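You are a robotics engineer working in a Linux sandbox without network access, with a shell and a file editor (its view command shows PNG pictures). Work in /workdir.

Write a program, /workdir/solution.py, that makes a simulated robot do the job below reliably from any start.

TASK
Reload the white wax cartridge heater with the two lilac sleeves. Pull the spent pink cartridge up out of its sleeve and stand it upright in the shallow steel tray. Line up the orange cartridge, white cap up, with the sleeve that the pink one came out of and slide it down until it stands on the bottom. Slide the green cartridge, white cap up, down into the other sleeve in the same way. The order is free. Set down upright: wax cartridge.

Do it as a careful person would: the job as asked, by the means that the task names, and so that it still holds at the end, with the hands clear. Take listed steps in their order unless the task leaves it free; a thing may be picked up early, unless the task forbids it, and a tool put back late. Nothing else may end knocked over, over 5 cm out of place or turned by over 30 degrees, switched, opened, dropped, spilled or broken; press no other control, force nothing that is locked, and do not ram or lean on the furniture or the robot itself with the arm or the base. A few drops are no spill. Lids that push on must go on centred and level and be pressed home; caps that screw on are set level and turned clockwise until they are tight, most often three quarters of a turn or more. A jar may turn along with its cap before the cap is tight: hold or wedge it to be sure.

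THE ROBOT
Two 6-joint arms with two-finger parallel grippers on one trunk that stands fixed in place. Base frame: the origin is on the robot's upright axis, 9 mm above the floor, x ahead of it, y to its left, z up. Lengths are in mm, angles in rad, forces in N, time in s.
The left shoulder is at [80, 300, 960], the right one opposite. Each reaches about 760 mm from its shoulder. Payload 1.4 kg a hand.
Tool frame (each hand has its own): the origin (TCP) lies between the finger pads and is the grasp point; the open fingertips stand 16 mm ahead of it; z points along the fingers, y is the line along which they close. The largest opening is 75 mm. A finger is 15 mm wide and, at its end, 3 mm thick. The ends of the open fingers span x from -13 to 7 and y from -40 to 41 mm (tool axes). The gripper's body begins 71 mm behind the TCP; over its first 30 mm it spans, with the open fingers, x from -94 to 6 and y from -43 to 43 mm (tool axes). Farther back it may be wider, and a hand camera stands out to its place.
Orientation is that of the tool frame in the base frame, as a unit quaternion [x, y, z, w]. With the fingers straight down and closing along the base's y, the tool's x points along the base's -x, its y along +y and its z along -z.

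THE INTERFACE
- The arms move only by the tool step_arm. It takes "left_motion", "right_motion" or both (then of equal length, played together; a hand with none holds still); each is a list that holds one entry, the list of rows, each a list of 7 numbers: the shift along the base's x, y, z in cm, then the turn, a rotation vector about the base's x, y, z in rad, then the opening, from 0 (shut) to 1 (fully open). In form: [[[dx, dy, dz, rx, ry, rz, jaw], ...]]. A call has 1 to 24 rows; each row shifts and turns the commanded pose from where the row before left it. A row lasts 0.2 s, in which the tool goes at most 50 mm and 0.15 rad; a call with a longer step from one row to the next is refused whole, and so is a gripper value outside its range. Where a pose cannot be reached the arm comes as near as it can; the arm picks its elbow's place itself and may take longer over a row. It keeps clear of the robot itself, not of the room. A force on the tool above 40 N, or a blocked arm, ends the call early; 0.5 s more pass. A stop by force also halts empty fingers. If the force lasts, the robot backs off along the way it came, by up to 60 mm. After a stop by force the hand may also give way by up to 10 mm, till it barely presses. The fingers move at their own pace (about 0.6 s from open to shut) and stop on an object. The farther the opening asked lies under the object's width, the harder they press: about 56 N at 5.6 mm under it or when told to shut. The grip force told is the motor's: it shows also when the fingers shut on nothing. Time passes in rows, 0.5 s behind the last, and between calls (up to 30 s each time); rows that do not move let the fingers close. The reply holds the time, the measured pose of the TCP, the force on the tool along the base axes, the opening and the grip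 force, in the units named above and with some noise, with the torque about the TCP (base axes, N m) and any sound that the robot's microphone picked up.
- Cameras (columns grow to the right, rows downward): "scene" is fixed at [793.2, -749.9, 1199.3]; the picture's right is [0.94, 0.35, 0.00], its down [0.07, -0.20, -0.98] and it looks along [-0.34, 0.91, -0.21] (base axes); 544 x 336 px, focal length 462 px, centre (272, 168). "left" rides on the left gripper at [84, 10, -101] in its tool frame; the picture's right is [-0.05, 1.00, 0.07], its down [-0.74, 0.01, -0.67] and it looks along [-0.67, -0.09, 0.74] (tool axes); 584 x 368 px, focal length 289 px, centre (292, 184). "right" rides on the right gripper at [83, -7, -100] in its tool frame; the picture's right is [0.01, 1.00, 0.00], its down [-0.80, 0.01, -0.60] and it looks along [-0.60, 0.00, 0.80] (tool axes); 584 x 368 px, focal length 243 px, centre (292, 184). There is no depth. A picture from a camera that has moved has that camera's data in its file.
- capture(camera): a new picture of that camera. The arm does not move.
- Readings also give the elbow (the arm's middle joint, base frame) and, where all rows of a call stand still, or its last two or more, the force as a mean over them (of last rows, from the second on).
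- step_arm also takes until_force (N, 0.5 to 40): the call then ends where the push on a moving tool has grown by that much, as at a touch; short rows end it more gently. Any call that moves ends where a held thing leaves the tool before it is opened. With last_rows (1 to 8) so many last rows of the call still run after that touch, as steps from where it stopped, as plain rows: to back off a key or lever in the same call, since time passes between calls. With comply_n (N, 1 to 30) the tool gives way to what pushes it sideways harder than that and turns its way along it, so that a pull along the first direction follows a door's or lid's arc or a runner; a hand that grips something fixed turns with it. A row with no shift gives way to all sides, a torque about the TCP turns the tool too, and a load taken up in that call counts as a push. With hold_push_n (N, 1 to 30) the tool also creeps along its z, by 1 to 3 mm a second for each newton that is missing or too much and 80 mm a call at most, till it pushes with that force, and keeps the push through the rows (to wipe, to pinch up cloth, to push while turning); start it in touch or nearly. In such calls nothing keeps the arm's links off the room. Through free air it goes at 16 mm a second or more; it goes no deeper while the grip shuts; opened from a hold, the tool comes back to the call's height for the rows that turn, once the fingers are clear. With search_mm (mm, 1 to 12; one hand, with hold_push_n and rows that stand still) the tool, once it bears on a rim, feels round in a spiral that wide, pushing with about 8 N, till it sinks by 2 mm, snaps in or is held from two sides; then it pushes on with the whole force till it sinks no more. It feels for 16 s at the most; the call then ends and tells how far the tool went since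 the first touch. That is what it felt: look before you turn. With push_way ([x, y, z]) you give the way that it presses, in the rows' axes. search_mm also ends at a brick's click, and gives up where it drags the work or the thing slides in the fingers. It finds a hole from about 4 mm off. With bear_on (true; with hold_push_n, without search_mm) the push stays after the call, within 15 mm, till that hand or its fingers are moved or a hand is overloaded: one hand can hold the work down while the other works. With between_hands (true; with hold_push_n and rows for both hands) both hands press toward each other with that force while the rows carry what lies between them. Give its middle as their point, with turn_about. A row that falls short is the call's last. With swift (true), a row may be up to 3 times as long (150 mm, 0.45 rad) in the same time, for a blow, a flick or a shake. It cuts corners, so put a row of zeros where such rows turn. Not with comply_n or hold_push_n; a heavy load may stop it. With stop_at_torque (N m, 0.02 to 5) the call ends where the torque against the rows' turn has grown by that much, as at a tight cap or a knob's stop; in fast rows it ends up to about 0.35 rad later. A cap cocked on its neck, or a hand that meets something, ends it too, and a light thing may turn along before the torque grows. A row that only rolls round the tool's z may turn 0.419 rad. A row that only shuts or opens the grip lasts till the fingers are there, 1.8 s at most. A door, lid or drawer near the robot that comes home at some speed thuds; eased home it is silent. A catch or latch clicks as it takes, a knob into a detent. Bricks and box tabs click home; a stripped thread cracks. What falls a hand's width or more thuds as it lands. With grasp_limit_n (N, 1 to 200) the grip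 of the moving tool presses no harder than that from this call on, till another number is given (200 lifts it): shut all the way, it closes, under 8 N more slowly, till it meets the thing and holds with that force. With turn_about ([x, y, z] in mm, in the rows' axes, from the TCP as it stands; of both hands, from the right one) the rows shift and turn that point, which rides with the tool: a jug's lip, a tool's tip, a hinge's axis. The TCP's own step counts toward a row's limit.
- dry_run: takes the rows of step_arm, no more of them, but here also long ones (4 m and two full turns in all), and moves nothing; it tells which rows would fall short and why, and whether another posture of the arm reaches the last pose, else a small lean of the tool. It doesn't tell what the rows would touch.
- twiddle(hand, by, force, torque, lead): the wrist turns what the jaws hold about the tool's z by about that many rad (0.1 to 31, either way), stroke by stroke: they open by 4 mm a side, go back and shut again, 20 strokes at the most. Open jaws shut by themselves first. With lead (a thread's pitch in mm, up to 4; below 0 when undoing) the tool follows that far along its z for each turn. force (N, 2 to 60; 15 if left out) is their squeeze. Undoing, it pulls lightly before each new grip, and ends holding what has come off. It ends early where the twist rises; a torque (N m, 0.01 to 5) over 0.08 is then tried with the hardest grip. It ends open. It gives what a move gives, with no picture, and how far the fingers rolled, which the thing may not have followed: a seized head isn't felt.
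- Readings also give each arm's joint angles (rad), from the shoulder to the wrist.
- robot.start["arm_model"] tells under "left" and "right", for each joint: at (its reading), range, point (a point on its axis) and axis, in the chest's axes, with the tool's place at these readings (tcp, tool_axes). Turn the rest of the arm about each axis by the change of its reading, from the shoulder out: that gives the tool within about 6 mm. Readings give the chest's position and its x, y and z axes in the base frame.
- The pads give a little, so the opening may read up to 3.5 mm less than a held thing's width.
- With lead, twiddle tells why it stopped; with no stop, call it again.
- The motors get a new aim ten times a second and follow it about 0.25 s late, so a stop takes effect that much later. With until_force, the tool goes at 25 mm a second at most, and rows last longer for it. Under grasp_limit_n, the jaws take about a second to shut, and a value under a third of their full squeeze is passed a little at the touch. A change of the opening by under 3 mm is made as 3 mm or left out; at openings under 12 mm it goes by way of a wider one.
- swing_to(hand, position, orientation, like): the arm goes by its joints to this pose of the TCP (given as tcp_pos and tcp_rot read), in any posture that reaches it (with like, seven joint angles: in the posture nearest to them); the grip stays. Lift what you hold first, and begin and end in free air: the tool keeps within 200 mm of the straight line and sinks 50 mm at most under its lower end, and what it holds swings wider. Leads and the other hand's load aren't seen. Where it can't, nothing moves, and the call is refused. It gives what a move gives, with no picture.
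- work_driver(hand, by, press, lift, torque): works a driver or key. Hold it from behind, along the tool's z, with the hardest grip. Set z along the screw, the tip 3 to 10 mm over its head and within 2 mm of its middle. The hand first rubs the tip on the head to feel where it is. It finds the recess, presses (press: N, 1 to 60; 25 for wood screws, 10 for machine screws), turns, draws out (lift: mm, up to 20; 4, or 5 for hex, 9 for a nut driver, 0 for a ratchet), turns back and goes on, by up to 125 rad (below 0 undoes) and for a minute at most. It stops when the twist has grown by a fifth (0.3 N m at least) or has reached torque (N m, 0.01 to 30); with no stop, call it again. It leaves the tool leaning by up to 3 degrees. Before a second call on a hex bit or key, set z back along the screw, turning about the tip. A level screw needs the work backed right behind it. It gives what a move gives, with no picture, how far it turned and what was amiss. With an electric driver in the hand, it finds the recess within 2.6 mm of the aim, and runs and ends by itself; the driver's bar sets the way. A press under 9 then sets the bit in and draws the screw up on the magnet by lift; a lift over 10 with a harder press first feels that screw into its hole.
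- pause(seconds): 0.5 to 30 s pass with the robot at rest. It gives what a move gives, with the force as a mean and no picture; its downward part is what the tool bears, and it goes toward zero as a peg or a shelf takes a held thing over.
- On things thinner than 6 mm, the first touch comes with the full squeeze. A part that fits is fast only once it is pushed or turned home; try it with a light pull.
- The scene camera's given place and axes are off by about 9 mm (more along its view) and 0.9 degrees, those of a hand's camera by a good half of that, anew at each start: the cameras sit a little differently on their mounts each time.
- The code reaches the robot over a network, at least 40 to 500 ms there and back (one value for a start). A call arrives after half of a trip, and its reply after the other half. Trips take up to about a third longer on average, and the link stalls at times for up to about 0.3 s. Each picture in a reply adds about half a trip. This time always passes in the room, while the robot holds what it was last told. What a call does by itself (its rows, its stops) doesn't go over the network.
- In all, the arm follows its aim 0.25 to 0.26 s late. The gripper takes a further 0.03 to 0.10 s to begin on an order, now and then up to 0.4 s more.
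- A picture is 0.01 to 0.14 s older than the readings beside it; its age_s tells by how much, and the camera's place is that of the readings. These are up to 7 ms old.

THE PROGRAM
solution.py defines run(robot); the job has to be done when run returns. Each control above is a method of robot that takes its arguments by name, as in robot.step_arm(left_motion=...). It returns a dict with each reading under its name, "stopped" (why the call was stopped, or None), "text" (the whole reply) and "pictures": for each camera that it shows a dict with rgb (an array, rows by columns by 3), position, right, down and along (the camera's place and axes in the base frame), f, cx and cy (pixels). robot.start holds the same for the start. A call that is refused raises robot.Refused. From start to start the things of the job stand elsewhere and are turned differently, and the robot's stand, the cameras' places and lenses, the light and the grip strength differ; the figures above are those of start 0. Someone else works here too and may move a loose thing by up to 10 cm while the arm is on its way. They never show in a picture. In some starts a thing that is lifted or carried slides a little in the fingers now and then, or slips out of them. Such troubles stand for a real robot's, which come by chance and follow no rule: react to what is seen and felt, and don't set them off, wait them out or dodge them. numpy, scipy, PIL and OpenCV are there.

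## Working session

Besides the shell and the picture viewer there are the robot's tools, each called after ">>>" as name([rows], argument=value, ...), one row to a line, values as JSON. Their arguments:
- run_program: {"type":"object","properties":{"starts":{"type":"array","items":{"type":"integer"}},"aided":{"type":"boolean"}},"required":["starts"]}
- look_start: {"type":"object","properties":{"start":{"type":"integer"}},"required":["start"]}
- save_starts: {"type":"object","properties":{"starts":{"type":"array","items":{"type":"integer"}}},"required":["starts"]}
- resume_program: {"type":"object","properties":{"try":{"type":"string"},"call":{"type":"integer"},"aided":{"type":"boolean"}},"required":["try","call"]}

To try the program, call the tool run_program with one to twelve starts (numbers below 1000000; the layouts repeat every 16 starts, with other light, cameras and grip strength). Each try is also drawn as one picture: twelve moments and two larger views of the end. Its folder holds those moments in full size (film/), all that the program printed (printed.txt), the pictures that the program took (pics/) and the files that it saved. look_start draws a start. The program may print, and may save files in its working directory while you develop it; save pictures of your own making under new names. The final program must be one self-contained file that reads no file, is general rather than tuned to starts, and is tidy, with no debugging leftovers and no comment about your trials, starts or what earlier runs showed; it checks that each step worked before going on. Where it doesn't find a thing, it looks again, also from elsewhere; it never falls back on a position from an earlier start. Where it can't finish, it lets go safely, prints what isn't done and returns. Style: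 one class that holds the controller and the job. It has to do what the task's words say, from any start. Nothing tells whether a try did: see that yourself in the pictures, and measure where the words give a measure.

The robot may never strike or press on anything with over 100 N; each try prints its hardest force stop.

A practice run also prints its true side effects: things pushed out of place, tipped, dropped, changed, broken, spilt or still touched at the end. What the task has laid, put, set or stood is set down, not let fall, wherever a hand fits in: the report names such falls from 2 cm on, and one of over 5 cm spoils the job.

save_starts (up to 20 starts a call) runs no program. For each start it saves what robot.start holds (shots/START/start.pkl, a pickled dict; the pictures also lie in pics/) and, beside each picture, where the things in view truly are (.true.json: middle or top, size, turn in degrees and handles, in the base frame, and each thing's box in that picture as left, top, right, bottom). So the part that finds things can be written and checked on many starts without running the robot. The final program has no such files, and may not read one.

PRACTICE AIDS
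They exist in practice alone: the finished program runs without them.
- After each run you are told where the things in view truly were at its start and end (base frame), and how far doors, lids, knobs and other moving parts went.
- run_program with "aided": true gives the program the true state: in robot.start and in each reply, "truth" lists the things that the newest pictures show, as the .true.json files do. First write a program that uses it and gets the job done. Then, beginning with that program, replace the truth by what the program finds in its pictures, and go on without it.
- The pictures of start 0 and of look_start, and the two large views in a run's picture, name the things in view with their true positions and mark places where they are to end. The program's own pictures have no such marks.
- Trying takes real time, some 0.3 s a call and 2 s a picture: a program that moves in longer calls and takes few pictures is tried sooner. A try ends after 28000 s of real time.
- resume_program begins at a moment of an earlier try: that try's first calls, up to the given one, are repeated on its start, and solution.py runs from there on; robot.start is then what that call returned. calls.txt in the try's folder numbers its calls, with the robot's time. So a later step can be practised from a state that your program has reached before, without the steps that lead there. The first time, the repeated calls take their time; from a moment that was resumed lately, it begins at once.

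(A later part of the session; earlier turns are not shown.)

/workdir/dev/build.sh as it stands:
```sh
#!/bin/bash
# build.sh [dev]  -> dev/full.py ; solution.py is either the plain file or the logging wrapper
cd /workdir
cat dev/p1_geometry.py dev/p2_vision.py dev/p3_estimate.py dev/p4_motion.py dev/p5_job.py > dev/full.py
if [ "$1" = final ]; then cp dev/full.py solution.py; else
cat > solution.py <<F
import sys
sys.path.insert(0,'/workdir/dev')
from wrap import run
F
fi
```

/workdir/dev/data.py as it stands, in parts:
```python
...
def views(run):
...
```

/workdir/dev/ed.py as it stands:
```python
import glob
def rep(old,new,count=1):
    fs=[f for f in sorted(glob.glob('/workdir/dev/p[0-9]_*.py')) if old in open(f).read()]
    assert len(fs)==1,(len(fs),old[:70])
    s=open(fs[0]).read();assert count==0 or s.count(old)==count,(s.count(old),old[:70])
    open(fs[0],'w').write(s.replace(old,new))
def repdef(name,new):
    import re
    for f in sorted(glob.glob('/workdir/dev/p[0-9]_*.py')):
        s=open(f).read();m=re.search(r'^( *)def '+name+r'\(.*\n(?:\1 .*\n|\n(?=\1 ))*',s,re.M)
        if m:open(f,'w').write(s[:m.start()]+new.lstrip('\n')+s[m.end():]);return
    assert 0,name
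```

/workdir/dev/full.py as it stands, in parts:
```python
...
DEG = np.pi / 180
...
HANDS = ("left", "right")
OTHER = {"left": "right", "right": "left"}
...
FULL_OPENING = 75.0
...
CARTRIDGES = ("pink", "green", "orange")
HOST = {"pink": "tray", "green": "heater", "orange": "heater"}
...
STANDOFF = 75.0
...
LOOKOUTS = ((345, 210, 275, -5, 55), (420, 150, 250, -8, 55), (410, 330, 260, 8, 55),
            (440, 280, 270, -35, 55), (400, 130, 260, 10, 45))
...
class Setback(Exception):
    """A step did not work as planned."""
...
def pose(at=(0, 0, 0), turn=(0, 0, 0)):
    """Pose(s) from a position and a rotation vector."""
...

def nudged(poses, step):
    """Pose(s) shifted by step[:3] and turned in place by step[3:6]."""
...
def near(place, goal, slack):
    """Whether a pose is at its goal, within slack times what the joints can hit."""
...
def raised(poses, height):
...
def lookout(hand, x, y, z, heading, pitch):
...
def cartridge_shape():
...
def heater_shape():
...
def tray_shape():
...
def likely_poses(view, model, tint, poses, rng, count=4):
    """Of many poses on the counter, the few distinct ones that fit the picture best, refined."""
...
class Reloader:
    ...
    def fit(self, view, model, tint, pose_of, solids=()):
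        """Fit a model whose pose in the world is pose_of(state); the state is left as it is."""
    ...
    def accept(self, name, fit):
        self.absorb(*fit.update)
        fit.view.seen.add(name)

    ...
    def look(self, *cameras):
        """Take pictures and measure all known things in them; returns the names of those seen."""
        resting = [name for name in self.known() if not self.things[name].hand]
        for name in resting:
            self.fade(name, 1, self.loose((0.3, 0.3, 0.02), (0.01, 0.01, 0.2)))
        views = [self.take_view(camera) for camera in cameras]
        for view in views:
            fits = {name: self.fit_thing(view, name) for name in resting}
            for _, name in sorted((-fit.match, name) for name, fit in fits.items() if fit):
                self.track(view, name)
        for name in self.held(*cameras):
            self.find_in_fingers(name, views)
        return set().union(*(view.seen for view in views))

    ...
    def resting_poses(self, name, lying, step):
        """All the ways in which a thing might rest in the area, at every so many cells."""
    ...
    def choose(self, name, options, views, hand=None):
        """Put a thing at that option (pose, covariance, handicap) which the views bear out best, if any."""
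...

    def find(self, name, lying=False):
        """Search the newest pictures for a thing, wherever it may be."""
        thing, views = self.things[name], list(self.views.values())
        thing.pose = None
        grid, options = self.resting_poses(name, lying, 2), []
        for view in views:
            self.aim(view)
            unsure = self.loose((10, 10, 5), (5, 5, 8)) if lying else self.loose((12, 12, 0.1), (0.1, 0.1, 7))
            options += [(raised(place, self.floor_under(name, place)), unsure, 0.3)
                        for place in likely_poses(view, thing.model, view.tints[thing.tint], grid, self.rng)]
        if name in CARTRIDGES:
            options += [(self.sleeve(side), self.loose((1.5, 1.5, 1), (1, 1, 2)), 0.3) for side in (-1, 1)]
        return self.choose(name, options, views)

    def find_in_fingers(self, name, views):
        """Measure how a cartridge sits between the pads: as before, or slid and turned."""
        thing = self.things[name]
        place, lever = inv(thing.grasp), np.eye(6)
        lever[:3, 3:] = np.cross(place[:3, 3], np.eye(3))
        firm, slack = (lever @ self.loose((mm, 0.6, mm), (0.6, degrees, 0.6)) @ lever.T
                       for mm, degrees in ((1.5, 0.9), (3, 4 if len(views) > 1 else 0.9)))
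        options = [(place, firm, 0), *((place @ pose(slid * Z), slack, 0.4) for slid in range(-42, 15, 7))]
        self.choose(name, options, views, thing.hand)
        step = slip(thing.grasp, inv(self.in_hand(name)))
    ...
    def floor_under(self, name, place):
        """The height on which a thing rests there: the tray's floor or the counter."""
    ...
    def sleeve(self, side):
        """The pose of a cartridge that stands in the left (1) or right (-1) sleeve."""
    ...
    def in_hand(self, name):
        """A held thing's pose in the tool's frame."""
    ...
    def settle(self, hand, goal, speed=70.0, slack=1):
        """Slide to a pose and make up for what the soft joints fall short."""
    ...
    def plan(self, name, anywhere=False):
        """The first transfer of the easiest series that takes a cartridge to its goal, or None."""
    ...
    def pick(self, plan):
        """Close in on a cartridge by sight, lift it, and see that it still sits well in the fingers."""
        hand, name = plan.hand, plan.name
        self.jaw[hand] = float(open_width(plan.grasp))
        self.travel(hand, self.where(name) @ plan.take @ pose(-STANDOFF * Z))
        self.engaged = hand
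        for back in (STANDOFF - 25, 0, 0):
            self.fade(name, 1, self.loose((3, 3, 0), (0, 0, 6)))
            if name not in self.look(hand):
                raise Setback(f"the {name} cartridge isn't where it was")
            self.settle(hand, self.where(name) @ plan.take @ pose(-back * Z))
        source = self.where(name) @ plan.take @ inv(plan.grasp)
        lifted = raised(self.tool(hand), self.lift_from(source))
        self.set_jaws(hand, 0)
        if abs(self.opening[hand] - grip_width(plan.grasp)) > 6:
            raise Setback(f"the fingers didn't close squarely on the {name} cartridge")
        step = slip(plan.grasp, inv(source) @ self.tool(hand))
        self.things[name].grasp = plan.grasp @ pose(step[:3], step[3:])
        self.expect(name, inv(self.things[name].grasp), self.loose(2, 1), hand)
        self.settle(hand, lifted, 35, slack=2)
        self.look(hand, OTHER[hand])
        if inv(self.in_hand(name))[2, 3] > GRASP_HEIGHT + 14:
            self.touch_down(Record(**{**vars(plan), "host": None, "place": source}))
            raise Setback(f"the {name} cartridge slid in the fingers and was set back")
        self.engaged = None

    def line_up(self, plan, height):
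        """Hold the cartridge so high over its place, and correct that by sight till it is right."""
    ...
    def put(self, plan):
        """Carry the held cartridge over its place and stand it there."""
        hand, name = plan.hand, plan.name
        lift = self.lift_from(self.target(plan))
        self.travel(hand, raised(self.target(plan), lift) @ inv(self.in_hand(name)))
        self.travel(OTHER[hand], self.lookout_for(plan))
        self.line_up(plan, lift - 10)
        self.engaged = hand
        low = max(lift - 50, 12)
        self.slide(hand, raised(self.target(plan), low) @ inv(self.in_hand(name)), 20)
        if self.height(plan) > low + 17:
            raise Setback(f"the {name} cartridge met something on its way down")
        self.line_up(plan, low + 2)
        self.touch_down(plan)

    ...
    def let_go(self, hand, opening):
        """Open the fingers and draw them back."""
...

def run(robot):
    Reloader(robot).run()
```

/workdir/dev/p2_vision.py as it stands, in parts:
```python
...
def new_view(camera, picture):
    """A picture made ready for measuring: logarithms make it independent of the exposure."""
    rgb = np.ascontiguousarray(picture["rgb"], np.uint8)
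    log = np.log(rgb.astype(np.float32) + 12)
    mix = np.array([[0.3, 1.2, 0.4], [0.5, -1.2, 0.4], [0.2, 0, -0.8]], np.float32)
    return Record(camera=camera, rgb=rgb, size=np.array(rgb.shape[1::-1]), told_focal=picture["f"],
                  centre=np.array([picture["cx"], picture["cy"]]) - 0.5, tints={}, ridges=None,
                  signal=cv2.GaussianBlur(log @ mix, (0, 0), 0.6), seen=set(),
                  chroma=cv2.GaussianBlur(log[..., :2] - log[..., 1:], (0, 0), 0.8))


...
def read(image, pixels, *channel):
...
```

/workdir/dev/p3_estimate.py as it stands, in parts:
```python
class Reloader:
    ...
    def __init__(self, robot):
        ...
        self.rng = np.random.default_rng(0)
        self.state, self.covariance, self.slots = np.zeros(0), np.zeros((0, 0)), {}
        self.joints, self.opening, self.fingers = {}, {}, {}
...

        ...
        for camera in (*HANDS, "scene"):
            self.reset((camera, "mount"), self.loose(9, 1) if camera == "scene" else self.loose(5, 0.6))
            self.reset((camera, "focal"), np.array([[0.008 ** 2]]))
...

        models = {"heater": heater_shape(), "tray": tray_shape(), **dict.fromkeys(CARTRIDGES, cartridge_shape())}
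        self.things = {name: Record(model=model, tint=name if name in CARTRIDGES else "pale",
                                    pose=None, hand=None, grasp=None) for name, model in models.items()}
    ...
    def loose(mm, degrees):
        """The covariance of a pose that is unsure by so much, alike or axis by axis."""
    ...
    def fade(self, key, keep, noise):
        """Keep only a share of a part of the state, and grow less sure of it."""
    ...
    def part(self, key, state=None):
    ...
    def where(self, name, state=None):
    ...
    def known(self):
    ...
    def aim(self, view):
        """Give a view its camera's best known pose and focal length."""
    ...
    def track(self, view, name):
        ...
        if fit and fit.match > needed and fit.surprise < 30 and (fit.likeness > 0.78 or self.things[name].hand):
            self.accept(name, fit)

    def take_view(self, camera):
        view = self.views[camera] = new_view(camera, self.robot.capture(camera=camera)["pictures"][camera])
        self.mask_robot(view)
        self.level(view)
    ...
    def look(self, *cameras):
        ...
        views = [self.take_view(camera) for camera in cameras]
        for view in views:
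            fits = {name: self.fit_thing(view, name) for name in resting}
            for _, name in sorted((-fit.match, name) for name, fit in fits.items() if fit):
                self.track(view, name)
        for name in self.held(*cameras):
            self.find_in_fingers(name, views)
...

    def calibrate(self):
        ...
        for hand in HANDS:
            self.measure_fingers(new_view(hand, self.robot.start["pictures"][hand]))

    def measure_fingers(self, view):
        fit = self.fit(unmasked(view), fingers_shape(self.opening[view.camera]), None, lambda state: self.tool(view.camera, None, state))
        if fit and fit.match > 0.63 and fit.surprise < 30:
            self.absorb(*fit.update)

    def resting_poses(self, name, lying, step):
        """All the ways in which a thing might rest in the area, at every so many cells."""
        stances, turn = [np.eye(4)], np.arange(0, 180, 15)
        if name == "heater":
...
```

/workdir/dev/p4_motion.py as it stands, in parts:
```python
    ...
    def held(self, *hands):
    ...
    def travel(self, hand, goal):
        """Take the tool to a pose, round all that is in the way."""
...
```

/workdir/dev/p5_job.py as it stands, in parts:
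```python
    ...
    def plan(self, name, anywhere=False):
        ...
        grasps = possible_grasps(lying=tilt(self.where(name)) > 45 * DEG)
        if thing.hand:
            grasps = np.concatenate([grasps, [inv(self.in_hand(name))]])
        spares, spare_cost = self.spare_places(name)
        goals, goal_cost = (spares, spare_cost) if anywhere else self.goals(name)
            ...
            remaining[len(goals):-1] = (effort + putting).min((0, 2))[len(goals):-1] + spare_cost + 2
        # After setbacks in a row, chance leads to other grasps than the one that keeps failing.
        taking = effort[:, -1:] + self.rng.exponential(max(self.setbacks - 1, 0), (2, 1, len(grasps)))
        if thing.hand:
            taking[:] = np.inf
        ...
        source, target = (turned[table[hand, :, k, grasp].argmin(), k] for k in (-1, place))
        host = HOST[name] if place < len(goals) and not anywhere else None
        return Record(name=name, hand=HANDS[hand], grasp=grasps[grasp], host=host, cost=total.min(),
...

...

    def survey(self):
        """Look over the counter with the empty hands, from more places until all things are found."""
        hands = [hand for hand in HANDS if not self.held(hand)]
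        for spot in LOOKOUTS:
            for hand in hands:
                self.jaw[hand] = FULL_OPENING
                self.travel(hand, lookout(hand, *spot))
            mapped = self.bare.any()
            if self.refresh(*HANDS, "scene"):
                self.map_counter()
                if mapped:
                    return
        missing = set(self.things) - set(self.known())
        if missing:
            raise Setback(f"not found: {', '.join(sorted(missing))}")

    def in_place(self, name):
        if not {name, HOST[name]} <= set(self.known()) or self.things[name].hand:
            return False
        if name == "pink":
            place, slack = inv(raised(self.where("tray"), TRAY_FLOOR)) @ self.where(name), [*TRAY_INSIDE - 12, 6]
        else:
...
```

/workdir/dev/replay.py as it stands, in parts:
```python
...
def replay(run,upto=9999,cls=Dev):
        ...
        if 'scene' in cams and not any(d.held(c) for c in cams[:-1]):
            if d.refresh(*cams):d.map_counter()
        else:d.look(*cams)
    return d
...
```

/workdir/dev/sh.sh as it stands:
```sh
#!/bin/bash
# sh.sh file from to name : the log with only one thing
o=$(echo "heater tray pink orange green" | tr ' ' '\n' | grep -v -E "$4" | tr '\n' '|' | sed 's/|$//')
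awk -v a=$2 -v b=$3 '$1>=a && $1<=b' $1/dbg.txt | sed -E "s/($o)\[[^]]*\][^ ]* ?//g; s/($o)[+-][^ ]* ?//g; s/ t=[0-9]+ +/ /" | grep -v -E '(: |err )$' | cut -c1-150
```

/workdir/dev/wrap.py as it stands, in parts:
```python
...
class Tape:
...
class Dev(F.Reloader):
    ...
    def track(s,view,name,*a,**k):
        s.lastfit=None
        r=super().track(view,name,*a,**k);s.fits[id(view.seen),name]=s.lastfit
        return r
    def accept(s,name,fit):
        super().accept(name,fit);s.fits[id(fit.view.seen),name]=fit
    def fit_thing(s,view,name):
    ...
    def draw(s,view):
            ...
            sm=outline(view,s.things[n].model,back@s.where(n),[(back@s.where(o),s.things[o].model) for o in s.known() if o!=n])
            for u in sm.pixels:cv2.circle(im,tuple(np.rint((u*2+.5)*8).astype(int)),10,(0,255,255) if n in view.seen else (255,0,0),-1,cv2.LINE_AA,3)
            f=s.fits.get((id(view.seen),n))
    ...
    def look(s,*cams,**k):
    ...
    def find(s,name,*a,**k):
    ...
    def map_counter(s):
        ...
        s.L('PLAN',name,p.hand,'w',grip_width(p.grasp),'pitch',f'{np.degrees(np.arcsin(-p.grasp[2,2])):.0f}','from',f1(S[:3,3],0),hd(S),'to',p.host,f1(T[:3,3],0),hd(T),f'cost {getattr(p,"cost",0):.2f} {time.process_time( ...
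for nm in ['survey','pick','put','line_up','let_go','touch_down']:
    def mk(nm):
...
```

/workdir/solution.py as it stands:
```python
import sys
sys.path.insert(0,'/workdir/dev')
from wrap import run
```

```bash
cd /workdir/dev && python - <<'E'
from ed import *
rep("self.loose(9, 1) if camera","self.loose(14, 1) if camera")
rep("seen=set(),\n","seen=set(), missed=set(),\n")
rep('''        models = {"heater": heater_shape(), "tray": tray_shape(), **dict.fromkeys(CARTRIDGES, cartridge_shape())}
''','''        cartridge = cartridge_shape()
        models = dict(heater=heater_shape(), green=cartridge, orange=cartridge, tray=tray_shape(), pink=cartridge)
''')
rep('''            self.accept(name, fit)

    def take_view''','''            self.accept(name, fit)
        elif fit:
            view.missed.add(name)

    def take_view''')
rep('''        for view in views:
            self.aim(view)
            unsure =''','''        for view in views:
            view.seen.discard(name)
            view.missed.discard(name)
            self.aim(view)
            unsure =''')
rep('''            self.measure_fingers(new_view(hand, self.robot.start["pictures"][hand]))
''','''            self.measure_fingers(new_view(hand, self.robot.start["pictures"][hand]))
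        self.calibrated = self.state.copy(), self.covariance.copy()

    def forget(self):
        """Drop all that was measured since the first pictures."""
        self.state, self.covariance = (part.copy() for part in self.calibrated)
        self.bare[:] = self.covered[:] = False
        for thing in self.things.values():
            thing.pose = None
''')
rep("self.state, self.covariance, self.slots = np.zeros(0), np.zeros((0, 0)), {}","self.state, self.covariance, self.slots, self.calibrated = np.zeros(0), np.zeros((0, 0)), {}, None")
repdef('refresh','''
    def refresh(self):
        """Look, and search for whatever isn't where it was; returns whether all things are known."""
        self.look(*HANDS, "scene")
        for name, thing in self.things.items():
            support = sum((name in view.seen) - (name in view.missed) for view in self.views.values())
            if support < 1 and not thing.hand and (name == "heater" or "heater" in self.known()):
                if not self.find(name) and name in CARTRIDGES:
                    self.find(name, lying=True)
        return len(self.known()) == len(self.things)
''')
repdef('survey','''
    def survey(self):
        """Look over the counter with the empty hands, from more places until all things are found."""
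        hands = [hand for hand in HANDS if not self.held(hand)]
        for number, spot in enumerate(LOOKOUTS):
            for hand in hands:
                self.jaw[hand] = FULL_OPENING
                self.travel(hand, lookout(hand, *spot))
            mapped, complete = self.bare.any(), self.refresh()
            # Pictures that disagree, or setbacks in a row, hint at a false match that misleads the filter.
            discord = any(len(view.missed) > len(view.seen) > 0 for view in self.views.values())
            if len(hands) == 2 and (number < 2 and discord or number == 0 and self.setbacks % 4 == 3):
                self.forget()
            elif complete:
                self.map_counter()
                if mapped:
                    return
        missing = set(self.things) - set(self.known())
        if missing:
            raise Setback(f"not found: {', '.join(sorted(missing))}")
''')
E
sed -i 's/if d.refresh(\*cams):/if d.refresh():/' replay.py
sed -i "s/for nm in \['survey',/for nm in ['forget','survey',/" wrap.py
./build.sh
export OMP_NUM_THREADS=1 OPENBLAS_NUM_THREADS=1
(python h1.py 3 '012*' '007*' > /tmp/a.txt & python h1.py 3 '00[89]*' '010*' > /tmp/b.txt; wait); cat /tmp/a.txt /tmp/b.txt | grep -E -- '-|208|\+[56]'
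```

```text
007_start0 l+80/3 r+82/1 s+68/2  | l+80/3 r+82/1 s+68/2  | l+80/5 r+82/0 s+68/2 
012_start208 l+83/1 r+77/10 s+76/9  | l+83/1 r+78/10 s+77/9  | l+83/1 r+78/10 s+76/9 
009_start10 l+81/2 r+80/4 s+69/3  | l+81/1 r+79/5 s+70/3  | l+81/2 r+80/4 s+69/3 
010_start18 l+83/4 r+80/2 s+65/1  | l+83/3 r+80/2 s+64/1  | l+83/3 r+80/2 s+65/1 
```

```bash
cd /workdir/dev; python rep.py 012_start204 012_start210 | cut -c1-130; cat hov.py; python hov.py l '012*' | tail -45
```

```text
== 012_start204
 12 t=27 PLAN pink left w 50.0 pitch 14 from [625 -25 155] 1 to tray [649 127 100] 0 cost 2.09 1.6s
   slid 46 grip[-0.8 -0.2 82.1]
   slid 54 grip[0.7 -0.0 92.4]
 62 t=94 PLAN green right w 50.0 pitch 19 from [531 -343 97] 0 to heater [625 -99 155] 0 cost 1.26 1.4s
 97 t=139 SETBACK in put the green cartridge met something on its way down
104 t=146 PLAN green right w 50.0 pitch 18 from [636 -98 257] 1 to heater [629 -98 159] 0 cost 0.30 1.6s
123 t=171 SETBACK in put the green cartridge met something on its way down
129 t=177 PLAN green right w 50.0 pitch 18 from [633 -98 255] 0 to heater [630 -98 159] 0 cost 0.31 1.6s
178 t=231 PLAN orange left w 50.0 pitch 14 from [734 221 97] -46 to heater [624 -26 155] 0 cost 2.76 1.6s
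   slid 246 grip[-4.2 -0.5 89.8]
== 012_start210
 12 t=28 PLAN pink right w 50.0 pitch 25 from [588 -17 155] -1 to tray [609 124 100] 22 cost 0.84 1.0s
   slid 33 grip[2.3 0.1 107.7]
 57 t=90 PLAN green right w 23.0 pitch 40 from [628 -181 97] 28 to None [585 -300 97] -45 cost 2.77 0.8s
 99 t=149 PLAN green right w 50.0 pitch 32 from [588 -301 97] 46 to heater [587 -89 155] -0 cost 0.44 0.9s
   slid 115 grip[0.7 -0.0 112.3]
129 t=189 SETBACK in pick the green cartridge slid in the fingers and was set back
134 t=196 PLAN green right w 50.0 pitch 32 from [592 -302 97] 46 to heater [586 -89 155] -0 cost 0.46 1.0s
183 t=260 PLAN orange left w 50.0 pitch 14 from [688 309 97] -20 to heater [586 -17 155] -0 cost 3.62 1.1s
# last look at hover over a sleeve, and how the way down went
import sys,re,glob,numpy as np
for d in sorted(sum((glob.glob(f'/workdir/runs/{a}') for a in sys.argv[2:]),[])):
    L=open(d+'/dbg.txt').read().split('\n');R=open('/tmp/r/'+d.split('/')[-1]+'/dbg.txt').read().split('\n') if sys.argv[1]=='r' else L
    for i,l in enumerate(L):
        if 'PLAN' in l:name,hand=l.split()[3:5]
        if re.search(r'LINE_UP [89]\d',l):
            j=i+1
            while not re.search(r' (LINE_UP|TOUCH|SETBACK|LOWER)',L[j]):j+=1
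            k=max(k for k in range(i,j) if ' err ' in L[k]);no=L[k].split()[0]
            ls=[x for x in R if x.split()[:1]==[no]];e=[x for x in ls if ' err ' in x][0]
            E={m[0]:(np.array([*map(float,m[1].split()),float(m[2])]),m[3]+'/'+m[4]) for m in re.findall(r'(\w+)\[([^]]*)\]y(-?\d+)t(\d+)/(\d+)',e)}
            fits=[re.search(r'\d([lrs]):',x).group(1)+(re.findall(name+r'(\S+)',x)or['?'])[0] for x in ls if ' look ' in x]
            print(d.split('/')[-1],no,name[0],hand[0],(E[name][0]-E['heater'][0]).astype(int) if name in E else '',E.get(name,'  ')[1],*fits)
012_start200 83 g r [ 1 -1  0  0] 0/0 r+m0.73c1.00n70s0 l+m0.71c1.00n21s0 s+m0.87c0.97n25s1
012_start200 186 o r [ 1  0 -1  0] 0/0 r+m0.71c1.00n67s0 l+m0.86c1.00n21s1 s+m0.76c0.75n22s3
012_start201 84 g r [-1  0  0  0] 0/0 r+m0.80c1.00n69s0 l+m0.88c1.00n20s1 s+m0.67c0.47n17s1
012_start201 183 o r [ 1 -1  0  0] 1/1 r+m0.80c1.00n67s0 l+m0.76c1.00n20s3 s+m0.85c1.00n19s2
012_start202 123 g r [ 1 -1  0  0] 1/0 r+m0.77c1.00n69s0 l+m0.89c1.00n19s3 s+m0.80c1.00n15s1
012_start202 214 o l [ 0  1  0 -1] 0/0 l+m0.81c1.00n68s1 r+m0.83c0.90n19s1 s+m0.76c1.00n13s1
012_start203 169 g r [0 0 0 0] 0/0 r+m0.77c1.00n75s1 l+m0.88c1.00n24s2 s+m0.70c0.59n19s1
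012_start203 219 o r [0 0 0 0] 0/0 r+m0.81c1.00n71s3 l+m0.74c0.98n22s3 s+m0.83c0.93n22s1
012_start204 96 g r [-2  1 -1 -1] 0/2 r+m0.76c1.00n71s0 l+m0.85c1.00n20s2 s+m0.78c0.82n16s2
012_start204 122 g r [-2  1 -1 -1] 1/0 r+m0.77c0.95n71s0 l+m0.87c1.00n19s1 s+m0.79c0.83n16s0
012_start204 152 g r [-1  0  0 -1] 1/0 r+m0.75c0.97n71s0 l+m0.88c1.00n20s2 s+m0.77c0.77n16s2
012_start204 215 o l [0 1 0 0] 3/2 l+m0.74c0.83n58s7 r+m0.73c1.00n20s10 s+m0.80c0.74n15s15
012_start205 80 g r [ 0  0  1 -1] 0/0 r+m0.77c1.00n78s1 l+m0.70c1.00n19s2 s+m0.86c0.81n17s1
012_start205 180 o r [ 1  0 -1 -2] 0/1 r+m0.78c1.00n71s1 l+m0.80c1.00n24s3 s+m0.78c0.98n19s2
012_start206 81 g r [0 1 0 0] 1/1 r+m0.78c1.00n74s1 l+m0.86c1.00n19s4 s+m0.68c0.43n10s1
012_start206 183 o r [ 0 -1  0  0] 1/1 r+m0.84c0.86n68s1 l+m0.74c1.00n21s4 s+m0.86c0.78n10s2
012_start207 91 g r [ 1 -1  0 -1] 0/1 r+m0.80c1.00n60s2 l+m0.73c1.00n34s3 s+m0.87c0.98n33s1
012_start207 178 o l [-1 -1  1 -1] 0/1 l+m0.74c1.00n64s1 r+m0.78c1.00n21s12 s+m0.86c0.92n25s15
012_start208 90 g r [-4  2  2 -1] 0/1 r+m0.78c1.00n74s2 l+m0.73c1.00n22s3 s+m0.55c0.28n19s3
012_start208 346 o r [-2  2  1  0] 0/0 r+m0.75c0.97n69s1 l+m0.77c1.00n20s0 s+m0.56c0.45n23s1
012_start208 363 o r [-2  2  0  0] 1/1 r+m0.77c1.00n69s1 l+m0.75c1.00n22s2 s+m0.58c0.43n23s5
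012_start209 82 g r [1 0 1 1] 1/1 r+m0.81c1.00n68s1 l+m0.77c1.00n20s2 s+m0.79c0.62n17s1
012_start209 147 o l [0 1 1 1] 1/0 l+m0.78c0.68n63s0 r+m0.70c1.00n18s2 s+m0.83c0.82n15s2
012_start210 160 g r [ 1 -1  0  1] 1/1 r+m0.78c1.00n71s0 l+m0.90c1.00n22s0 s+m0.66c0.70n17s1
012_start210 221 o l [ 2  3 -2 -1] 1/2 l+m0.75c1.00n66s0 r+m0.77c0.72n24s6 s+m0.85c1.00n20s3
012_start211 80 g r [ 0  0  0 -1] 0/0 r+m0.79c1.00n73s0 l+m0.76c0.99n19s5 s+m0.87c1.00n32s0
012_start211 177 o r [-1  1  0  1] 1/1 r+m0.71c0.67n65s1 l+m0.85c1.00n19s2 s+m0.81c0.95n26s1
```

```bash
cd /workdir/dev && ./sh.sh ../runs/012_start204 81 99 'green|heater' | grep -v -E 'route|look'; echo; ./sh.sh ../runs/012_start204 114 124 'green|heater' | grep -v -E 'route|look'; echo; ./sh.sh ../runs/012_start210 212 245 'orange|heater' | grep -v -E 'route|look'
```

```text
 81 err green[2 -2 3]y-1t1/2 heater[4 -3 3]y0t0/0 grip[4.3 -0.3 100.8] mg1.6
 82 play r 4 at [631.2 -98.3 231.5] off [2.7 0.9 -12.9] [-0.9 1.1 0.0] F [7 3 1] o 49.6 33.2  
 83 play r 3 at [628.3 -98.8 244.5] off [-0.4 0.0 -0.1] [0.3 0.3 -0.1] F [0 1 -4] o 49.6 34.4  
 86 err green[2 -3 3]y-1t0/1 heater[4 -3 3]y0t0/0 grip[4.7 -0.2 101.2] mg1.7
 87 play r 2 at [628.9 -98.1 249.8] off [-0.3 0.7 4.8] [0.1 -0.4 -0.3] F [0 0 -4] o 49.6 34.0  
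 88 play r 2 at [629.2 -99.9 244.7] off [0.0 -1.0 -0.3] [-0.2 -0.2 0.2] F [6 4 3] o 49.6 34.1  
 89 play r 2 at [627.6 -99.5 249.9] off [-1.5 -0.7 4.9] [0.4 -0.1 0.0] F [-9 -5 -6] o 49.6 34.5  
 92 err green[2 -2 2]y-1t0/1 heater[4 -4 3]y0t0/0 grip[4.8 -0.1 101.1] mg2.1
 93 play r 2 at [629.4 -99.4 248.2] off [-0.1 -0.4 3.3] [0.0 -0.6 -0.1] F [2 2 2] o 49.6 33.9  
 96 err green[2 -3 2]y-1t0/2 heater[4 -4 3]y0t0/0 grip[4.7 -0.1 101.1] mg1.4
 97 play r 12 at [633.3 -99.2 232.5] off [3.7 1.2 27.6] [1.4 -4.6 -0.0] F [6 5 5] o 49.6 34.3  
 97 SETBACK in put the green cartridge met something on its way down
 98 play r 5 at [630.5 -101.0 232.0] off [-2.9 -1.4 -23.1] [-1.6 3.4 -0.1] F [-8 -6 -5] o 49.6 34.5  
 99 play r 5 at [633.3 -98.3 243.0] off [-0.0 1.0 -12.2] [-0.3 1.8 0.3] F [-2 -1 -3] o 49.6 34.1  

116 err green[1 -1 2]y-1t1/1 heater[4 -3 3]y0t0/0 grip[4.8 -0.1 101.1] mg1.7
117 play r 2 at [629.3 -99.5 247.9] off [-0.2 -1.1 3.0] [0.4 -0.2 0.0] F [-12 -6 -8] o 49.6 34.1  
118 play r 2 at [628.3 -97.8 247.7] off [-1.3 0.5 2.8] [0.2 -0.0 -0.0] F [-5 -4 -4] o 49.6 34.5  
119 play r 2 at [630.9 -98.3 240.1] off [1.4 0.0 -4.8] [-0.2 0.2 -0.0] F [2 0 1] o 49.6 33.7  
122 err green[2 -2 2]y-1t1/0 heater[4 -3 3]y0t0/0 grip[4.6 -0.2 101.0] mg1.3
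123 play r 10 at [631.9 -97.0 232.0] off [2.9 1.8 27.6] [1.3 -3.8 0.1] F [4 2 4] o 49.6 33.9  
123 SETBACK in put the green cartridge met something on its way down
124 play r 5 at [628.7 -99.4 230.2] off [-3.2 -2.2 -24.7] [-1.5 3.5 -0.0] F [-7 -4 -5] o 49.6 34.4  

212 play l 2 at [587.5 -16.3 231.9] off [-0.5 0.1 -7.6] [0.5 1.1 -0.3] F [0 -0 -1] o 49.7 37.0  
215 err orange[-2 3 2]y0t1/1 heater[-3 1 4]y1t0/0 grip[2.0 0.1 97.6] mg1.7
216 play l 3 at [587.1 -13.6 241.4] off [0.0 0.6 3.0] [-0.5 -0.4 0.1] F [4 -4 -2] o 49.7 36.9  
217 play l 2 at [587.1 -14.6 241.5] off [-0.7 -0.1 2.6] [-0.3 -0.5 -0.1] F [-2 2 -4] o 49.7 36.7  
218 play l 2 at [587.5 -14.1 233.2] off [-0.6 0.7 -5.9] [0.6 0.7 -0.0] F [1 -0 -1] o 49.6 36.4  
221 err orange[-1 4 2]y-0t1/2 heater[-3 1 4]y1t0/0 grip[2.6 0.1 98.1] mg1.9
222 play l 3 at [590.6 -16.0 240.2] off [0.8 -0.6 -0.0] [-0.2 -0.3 0.0] F [0 1 -1] o 49.6 36.9  
223 play l 2 at [590.5 -15.9 244.8] off [0.5 -0.6 4.6] [-0.4 -0.8 0.1] F [2 -2 -2] o 49.6 37.4  
224 play l 2 at [590.9 -16.4 240.5] off [1.0 -1.0 0.3] [-0.1 -0.4 0.0] F [4 -2 -2] o 49.6 36.8  
225 play l 11 at [591.3 -15.7 202.7] off [-0.4 2.1 0.7] [-0.1 -0.1 0.2] F [7 -6 3] o 49.6 36.8  
225 LINE_UP 48.0
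228 err orange[0 5 3]y-0t0/1 heater[-3 2 4]y1t0/0 grip[1.3 0.1 97.5] mg0.8
228 TOUCH_DOWN
229 play l 6 at [591.4 -16.5 187.2] off [0.3 0.3 0.9] [0.1 -0.0 0.1] F [10 -10 3] o 49.6 36.7  
230 err orange[3 5 6]y-0t0/1 heater[-3 2 4]y1t0/0 grip[-1.6 -0.3 95.4] mg2.2
231 play l 6 at [590.2 -17.1 173.9] off [-0.9 -0.3 2.9] [0.0 -0.4 -0.0] F [0 -1 -2] o 49.6 37.0  
232 err orange[3 3 6]y-0t0/1 heater[-2 2 4]y1t0/0 grip[-2.1 -0.3 95.2] mg1.8
233 play l 4 at [592.1 -16.2 163.8] off [1.2 0.6 -0.0] [-0.4 -0.1 -0.2] F [7 -7 1] o 49.6 37.1  
234 err orange[3 3 5]y0t0/1 heater[-2 3 4]y1t0/0 grip[-1.4 -0.3 95.7] mg1.7
235 play l 3 at [590.9 -18.7 159.8] off [-0.3 -2.0 1.1] [-0.5 -0.3 -0.3] F [6 -5 1] o 49.6 36.4  
236 err orange[2 2 5]y-1t1/1 heater[-2 2 4]y1t0/0 grip[-1.5 -0.3 95.6] mg1.6
237 play l 3 at [591.4 -17.2 157.8] off [0.1 -0.3 2.2] [-0.4 -0.3 -0.2] F [-1 2 -1] o 49.6 37.3  
238 err orange[2 3 5]y-0t1/1 heater[-2 2 4]y1t0/0 grip[-1.4 -0.3 95.7] mg1.1
239 play l 3 at [591.3 -17.0 156.6] off [-0.1 -0.0 2.2] [-0.0 0.1 -0.0] F [4 -3 2] o 49.6 36.1  
240 err orange[2 3 6]y-0t1/1 heater[-2 2 4]y1t0/0 grip[-1.7 -0.3 95.5] mg1.3
241 play l 3 at [592.3 -16.6 156.6] off [1.1 0.3 3.8] [-0.2 -0.7 0.4] F [6 -4 2] o 49.6 36.9  
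242 err orange[3 3 5]y-0t1/1 heater[-2 2 4]y1t0/0 grip[-1.6 -0.3 95.5] mg1.0
243 play l 3 at [591.8 -16.6 156.1] off [-0.5 -0.0 3.5] [-0.2 -0.5 0.1] F [-6 6 -2] o 49.6 36.5  
244 err orange[3 3 6]y0t1/1 heater[-2 2 4]y1t0/0 grip[-1.6 -0.2 95.5] mg0.9
245 play l 3 at [591.0 -14.7 158.8] off [-0.8 1.7 -3.3] [0.6 0.8 0.1] F [-7 7 -4] o 49.6 36.7  
245 LET_GO left 66.0
```

```bash
cd /workdir/dev && python - <<'E'
from ed import *
rep("""        # After setbacks in a row, chance leads to other grasps than the one that keeps failing.
        taking = effort[:, -1:] + self.rng.exponential(max(self.setbacks - 1, 0), (2, 1, len(grasps)))
""","""        # After setbacks in a row, chance varies the grasp or the aim, so that a failure doesn't repeat.
        chance = np.clip(self.setbacks - 1, 0, 3)
        taking = effort[:, -1:] + self.rng.exponential(chance, (2, 1, len(grasps)))
""")
rep("""        host = HOST[name] if place""","""        if thing.hand:
            target = target @ pose(self.rng.uniform(-chance, chance, 3) * (X + Y))
        host = HOST[name] if place""")
E
./build.sh
cat > fm.py <<'E'
# false matches when a thing was moved: corrupt the belief before a recorded look
import sys,re,copy;from replay import *
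class Q(Dev):
    def draw(s,v):return ''
rng=np.random.default_rng(1)
for run in sorted(sum((glob.glob(f'/workdir/runs/{a}') for a in sys.argv[2:]),[])):
    L=open(run+'/dbg.txt').read().split('\n');name=sys.argv[1];cur=None
    for l in L:
        if 'PLAN' in l:cur=l.split()[3]
        if (name=='tray' and 'LINE_UP' in l) or (name=='heater' and re.search('LINE_UP [89]',l)) or (name==cur and 'PICK' in l):at=int(l.split()[0]);break
    d=replay(run,at+1,Q);fk=d.robot.r;i0=fk.i;cams=[]
    while fk.rec[i0+len(cams)][0]=='capture':cams.append(fk.rec[i0+len(cams)][1]['camera'])
    st,cv,P=d.state.copy(),d.covariance.copy(),d.things[name].pose;true=d.where(name);o=[]
    for k in range(14):
        d.state,d.covariance=st.copy(),cv.copy();fk.i=i0;r=0 if k==0 else rng.uniform(15,100);a=rng.uniform(0,7)
        d.things[name].pose=nudged(P,np.array([r*np.cos(a),r*np.sin(a),0,0,0,rng.normal()*.1*(k%2)]))
        if name in CARTRIDGES:d.fade(name,1,d.loose((3,3,0),(0,0,6)))
        seen=d.look(*cams);e=norm((d.where(name)-true)[:2,3])
        if name in seen and (e>6 or k==0):
            o.append(f'{r:.0f}>{e:.0f}:'+','.join(f"{'+' if name in d.views[c].seen else '-'}{d.fits[id(d.views[c].seen),name].match*100:.0f}" for c in cams if d.fits.get((id(d.views[c].seen),name))))
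    print(run[-3:],*o,flush=True)
E
export OMP_NUM_THREADS=1 OPENBLAS_NUM_THREADS=1
(timeout 560 python fm.py tray '012_start20[0-7]' > /tmp/a.txt 2>&1 & timeout 560 python fm.py green '012_start20[0-7]' > /tmp/b.txt 2>&1; wait); cat /tmp/a.txt /tmp/b.txt
```

```text
200 0>0:+82,+87 27>27:+61,+62 41>41:+65,+75 97>98:-48,+58
201 0>0:+90,+88 28>28:+72,+73
202 0>1:+79,+89 29>29:-29,+78 15>13:+78,+86 24>24:+57,+68 21>20:-41,+82 51>51:-39,+74
203 0>0:+88,+87 39>39:+58,-39 22>22:+73,+59 26>26:+66,+58 28>28:+67,-38
204 0>1:+83,+90 46>47:-50,+72 66>66:+57,-42 53>53:-40,+70 48>47:-44,+60
205 0>1:+85,+84
206 0>1:+82,+85 17>15:-37,+72 20>19:-44,+65 18>18:-51,+84
207 0>0:+84,+89 21>20:+60,+75 62>61:-45,+59 51>51:-45,+69 15>15:+55,-50
200
201
202
203
204
205
206
207
```

```bash
cd /workdir/dev && sed -i "s/d=replay(run,at+1,Q)/d=replay(run,at+1+(name in CARTRIDGES),Q)/" fm.py
export OMP_NUM_THREADS=1 OPENBLAS_NUM_THREADS=1
(timeout 570 python fm.py heater '012_start20[01479]' '012_start211' > /tmp/a.txt 2>&1 & timeout 570 python fm.py green '012_start20[0-9]' > /tmp/b.txt 2>&1; wait); cat /tmp/a.txt; echo; cat /tmp/b.txt
python - <<'E'
import re,glob,numpy as np,collections
M=collections.defaultdict(list)
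for f in glob.glob('/workdir/runs/01[02]*/dbg.txt'):
    if '208' in f:continue
    by=collections.defaultdict(list)
    for l in open(f):
        if ' refr ' in l:
            for n,m in re.findall(r'(\w+)[+-]m([\d.]+)',l):by[l.split()[0],n].append(float(m))
    for (k,n),v in by.items():M[n].append(np.mean(v))
for n,v in M.items():print(n,len(v),np.percentile(v,[0,2,10,50]).round(2))
E
```

```text
200 0>1:+78,+79
201 0>1:+79,+79 31>31:+60,-45 22>21:+64,-54 16>14:-54,+67 69>69:+58,-36 72>73:+57,-47
204 0>0:+79,+82
207 0>0:+71,+79 39>40:+55,-48
209 0>0:+80,+83
211 0>1:+78,+80

200 0>4:+71
201 0>1:+87 22>16:+67 16>6:+87
202 0>1:+82
203 0>3:+83 22>11:+72 28>21:+63
204 0>1:+82
205 0>2:+80
206 0>1:+88 50>51:+58 20>17:+74 22>20:+68 25>18:+74
207 0>2:+86 21>14:+86 63>67:+58 33>28:+61 15>11:+85 22>16:+86
208 0>2:+80 39>33:+59 26>19:+64 19>8:+77
209 0>1:+86 32>33:+58
heater 104 [0.76 0.78 0.79 0.82]
tray 104 [0.83 0.83 0.85 0.88]
pink 104 [0.77 0.78 0.79 0.82]
green 104 [0.74 0.76 0.78 0.81]
orange 104 [0.57 0.72 0.78 0.82]
```

```bash
cd /workdir/dev && python - <<'E'
from ed import *
rep("seen=set(), missed=set(),\n","matches={},\n")
rep("fit.view.seen.add(name)","fit.view.matches[name] = fit.match")
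rep("view.missed.add(name)","view.matches[name] = 0")
rep("return set().union(*(view.seen for view in views))","return {name for view in views for name, match in view.matches.items() if match}")
repdef('find','''
    def find(self, name, lying=False):
        """Search the newest pictures for a thing, wherever it may be."""
        thing, views = self.things[name], list(self.views.values())
        options = [(self.where(name), self.loose((2, 2, 0.5), (0.3, 0.3, 2)), 0)] if name in self.known() else []
        thing.pose = None
        grid = self.resting_poses(name, lying, 2)
        unsure = self.loose((10, 10, 5), (5, 5, 8)) if lying else self.loose((12, 12, 0.1), (0.1, 0.1, 7))
        for view in views:
            view.matches.pop(name, None)
            self.aim(view)
            options += [(raised(place, self.floor_under(name, place)), unsure, 0.3)
                        for place in likely_poses(view, thing.model, view.tints[thing.tint], grid, self.rng)]
        if name in CARTRIDGES:
            options += [(self.sleeve(side), self.loose((1.5, 1.5, 1), (1, 1, 2)), 0.3) for side in (-1, 1)]
        return self.choose(name, options, views)

    def confirm(self, name):
        """Search anew for a resting thing, unless the newest pictures all show it well where it was."""
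        matches = [view.matches[name] for view in self.views.values() if name in view.matches]
        if np.mean(matches or 0) < 0.74 and not self.find(name) and name in CARTRIDGES:
            self.find(name, lying=True)
''')
repdef('refresh','''
    def refresh(self):
        """Look, and search for whatever isn't where it was; returns whether all things are known."""
        self.look(*HANDS, "scene")
        for name, thing in self.things.items():
            if not thing.hand and (name == "heater" or "heater" in self.known()):
                self.confirm(name)
        return len(self.known()) == len(self.things)

    def check_unmoved(self, name, hand):
        """Make sure that a thing was not moved while the hand was on its way to it."""
        before = self.where(name)
        self.look(hand, OTHER[hand], "scene")
        self.confirm(name)
        if name not in self.known() or not near(self.where(name), before, 15):
            raise Setback(f"not where it was: {name}")
''')
rep("discord = any(len(view.missed) > len(view.seen) > 0 for view in self.views.values())",
    "discord = any(0 < sum(map(bool, view.matches.values())) < len(view.matches) / 2\n                          for view in self.views.values())")
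rep('''        self.engaged = hand
        for back in (STANDOFF - 25, 0, 0):
''','''        self.check_unmoved(name, hand)
        self.engaged = hand
        for back in (STANDOFF - 25, 0, 0):
''')
rep('''        self.line_up(plan, lift - 10)
''','''        if plan.host:
            self.check_unmoved(plan.host, hand)
        self.line_up(plan, lift - 10)
''')
rep('''raise Setback(f"the {name} cartridge isn't where it was")''','''raise Setback(f"not where it was: {name}")''')
E
sed -i 's/id(view.seen)/id(view.matches)/g; s/id(fit.view.seen)/id(fit.view.matches)/g; s/n in view.seen/view.matches.get(n)/g' wrap.py
python - <<'E'
s=open('/workdir/dev/wrap.py').read()
s=s.replace('''def run(robot):
    tape=Tape(robot)
    try:Dev(tape).run()''','''class Misled(Dev):
    """Beliefs are falsified as if things had been moved away from the hand."""
    done=None
    def mislead(s,names,heading):
        s.done=s.done or set()
        if names[0] in s.done:return
        s.done.add(names[0]);g=np.random.default_rng();r=g.uniform(15,95 if names[0]!='heater' else 50);a=heading+np.pi+g.uniform(-1.5,1.5)
        s.L('PLAN mislead',names,f'{r:.0f} {np.degrees(a):.0f}')
        for n in names:s.things[n].pose=pose((r*np.cos(a),r*np.sin(a),0))@s.things[n].pose
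    def pick(s,p):
        T=s.where(p.name)@p.take
        if p.name!='pink':s.mislead([p.name],np.arctan2(T[1,2],T[0,2]))
        super().pick(p)
    def put(s,p):
        if p.host:s.mislead([p.host],0)
        super().put(p)
class Toppler(Dev):
    """Lets one cartridge fall over on a spare place."""
    done=False
    def touch_down(s,p):
        if s.done or p.host or p.name=='pink':return super().touch_down(p)
        s.done=True;T=s.target(p);sg=-np.sign(T[0,0])
        s.L('PLAN topple');s.settle(p.hand,raised(T,9)@pose(turn=sg*20*DEG*Y)@inv(s.in_hand(p.name)),20,3);s.let_go(p.hand,75)
def run(robot):
    tape=Tape(robot)
    try:globals()[open('/workdir/dev/fault.txt').read().strip()](tape).run()''')
open('/workdir/dev/wrap.py','w').write(s)
E
echo Misled > fault.txt; ./build.sh; grep -n 'seen\b' full.py wrap.py | cut -c1-140; timeout 300 python -c "
from replay import *
d=replay('/workdir/runs/012_start208',60)
"; grep -E 'refr|find' /tmp/r/012_start208/dbg.txt | cut -c1-170 | head -20
```

```text
full.py:230:def slip(grasp, seen):
full.py:231:    """The step in the tool's frame from a grasp to the one seen, as far as flat pads allow it."""
full.py:232:    return gap(np.eye(4), inv(grasp) @ seen) * [1, 0, 1, 0, 1, 0]
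full.py:431:    """Which edges are on the silhouette seen from eye(s), and how well each edge should show."""
full.py:798:        """Take pictures and measure all known things in them; returns the names of those seen."""
full.py:973:        """The farther an arm has moved, the less holds of what was seen of its play."""
full.py:1261:        """Lower the cartridge by small steps till it is seen to be down and sinks no more, and let go."""
  7 t=10 find heater () {} True [610.0 -55.9 -0.0] 2.7s
  7 t=10 find green () {} True [678.4 -220.7 0.0] 2.5s
  7 t=10 find orange () {} True [679.6 287.1 -0.0] 2.6s
  7 t=10 find tray () {} True [629.5 121.9 -0.0] 0.9s
  7 t=10 find pink () {} True [608.2 -17.8 58.0] 2.7s
  7 t=10   refr 5l: heater+m0.83c1.00n65s1 green+m0.83c1.00n16s6 orange+m0.78c1.00n29s4 tray+m0.89c1.00n27s0 pink+m0.81c1.00n19s1
  7 t=10   refr 6r: heater+m0.78c0.96n75s10 green+m0.77c0.96n33s0 orange+m0.77c1.00n21s3 tray+m0.85c1.00n22s1 pink+m0.78c0.93n11s1
  7 t=10   refr 7s: heater+m0.77c1.00n56s9 green+m0.68c1.00n20s7 orange+m0.84c1.00n29s1 tray+m0.87c1.00n28s1 pink+m0.85c0.97n15s3
 12 t=26 find green () {} True [678.8 -218.1 0.1] 2.9s
 12 t=26   refr 12s: heater+m0.82c1.00n50s1 green+m0.75c1.00n20s7 orange+m0.82c1.00n31s3 tray+m0.87c1.00n28s1 pink+m0.87c0.97n14s0
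 12 t=26   refr 10l: heater+m0.81c1.00n69s3 green+m0.77c0.95n21s0 orange+m0.79c1.00n33s1 tray+m0.89c1.00n32s2
 12 t=26   refr 11r: heater+m0.77c0.90n83s3 green+m0.75c0.96n34s2 orange+m0.84c1.00n24s1 tray+m0.85c1.00n25s0 pink+m0.71c0.72n10s1
 55 t=83   refr 55s: heater+m0.82c1.00n50s2 green+m0.77c1.00n20s1 orange+m0.83c1.00n31s1 tray+m0.87c0.99n24s1 pink+m0.83c0.97n26s0
 55 t=83   refr 53l: heater+m0.84c1.00n63s3 green+m0.72c0.95n19s1 orange+m0.79c1.00n30s2 tray+m0.88c0.89n23s1 pink+m0.82c1.00n29s1
 55 t=83   refr 54r: heater+m0.75c0.84n71s2 green+m0.73c0.96n33s4 orange+m0.80c0.99n21s1 tray+m0.84c0.97n19s1 pink+m0.73c0.75n26s2
```

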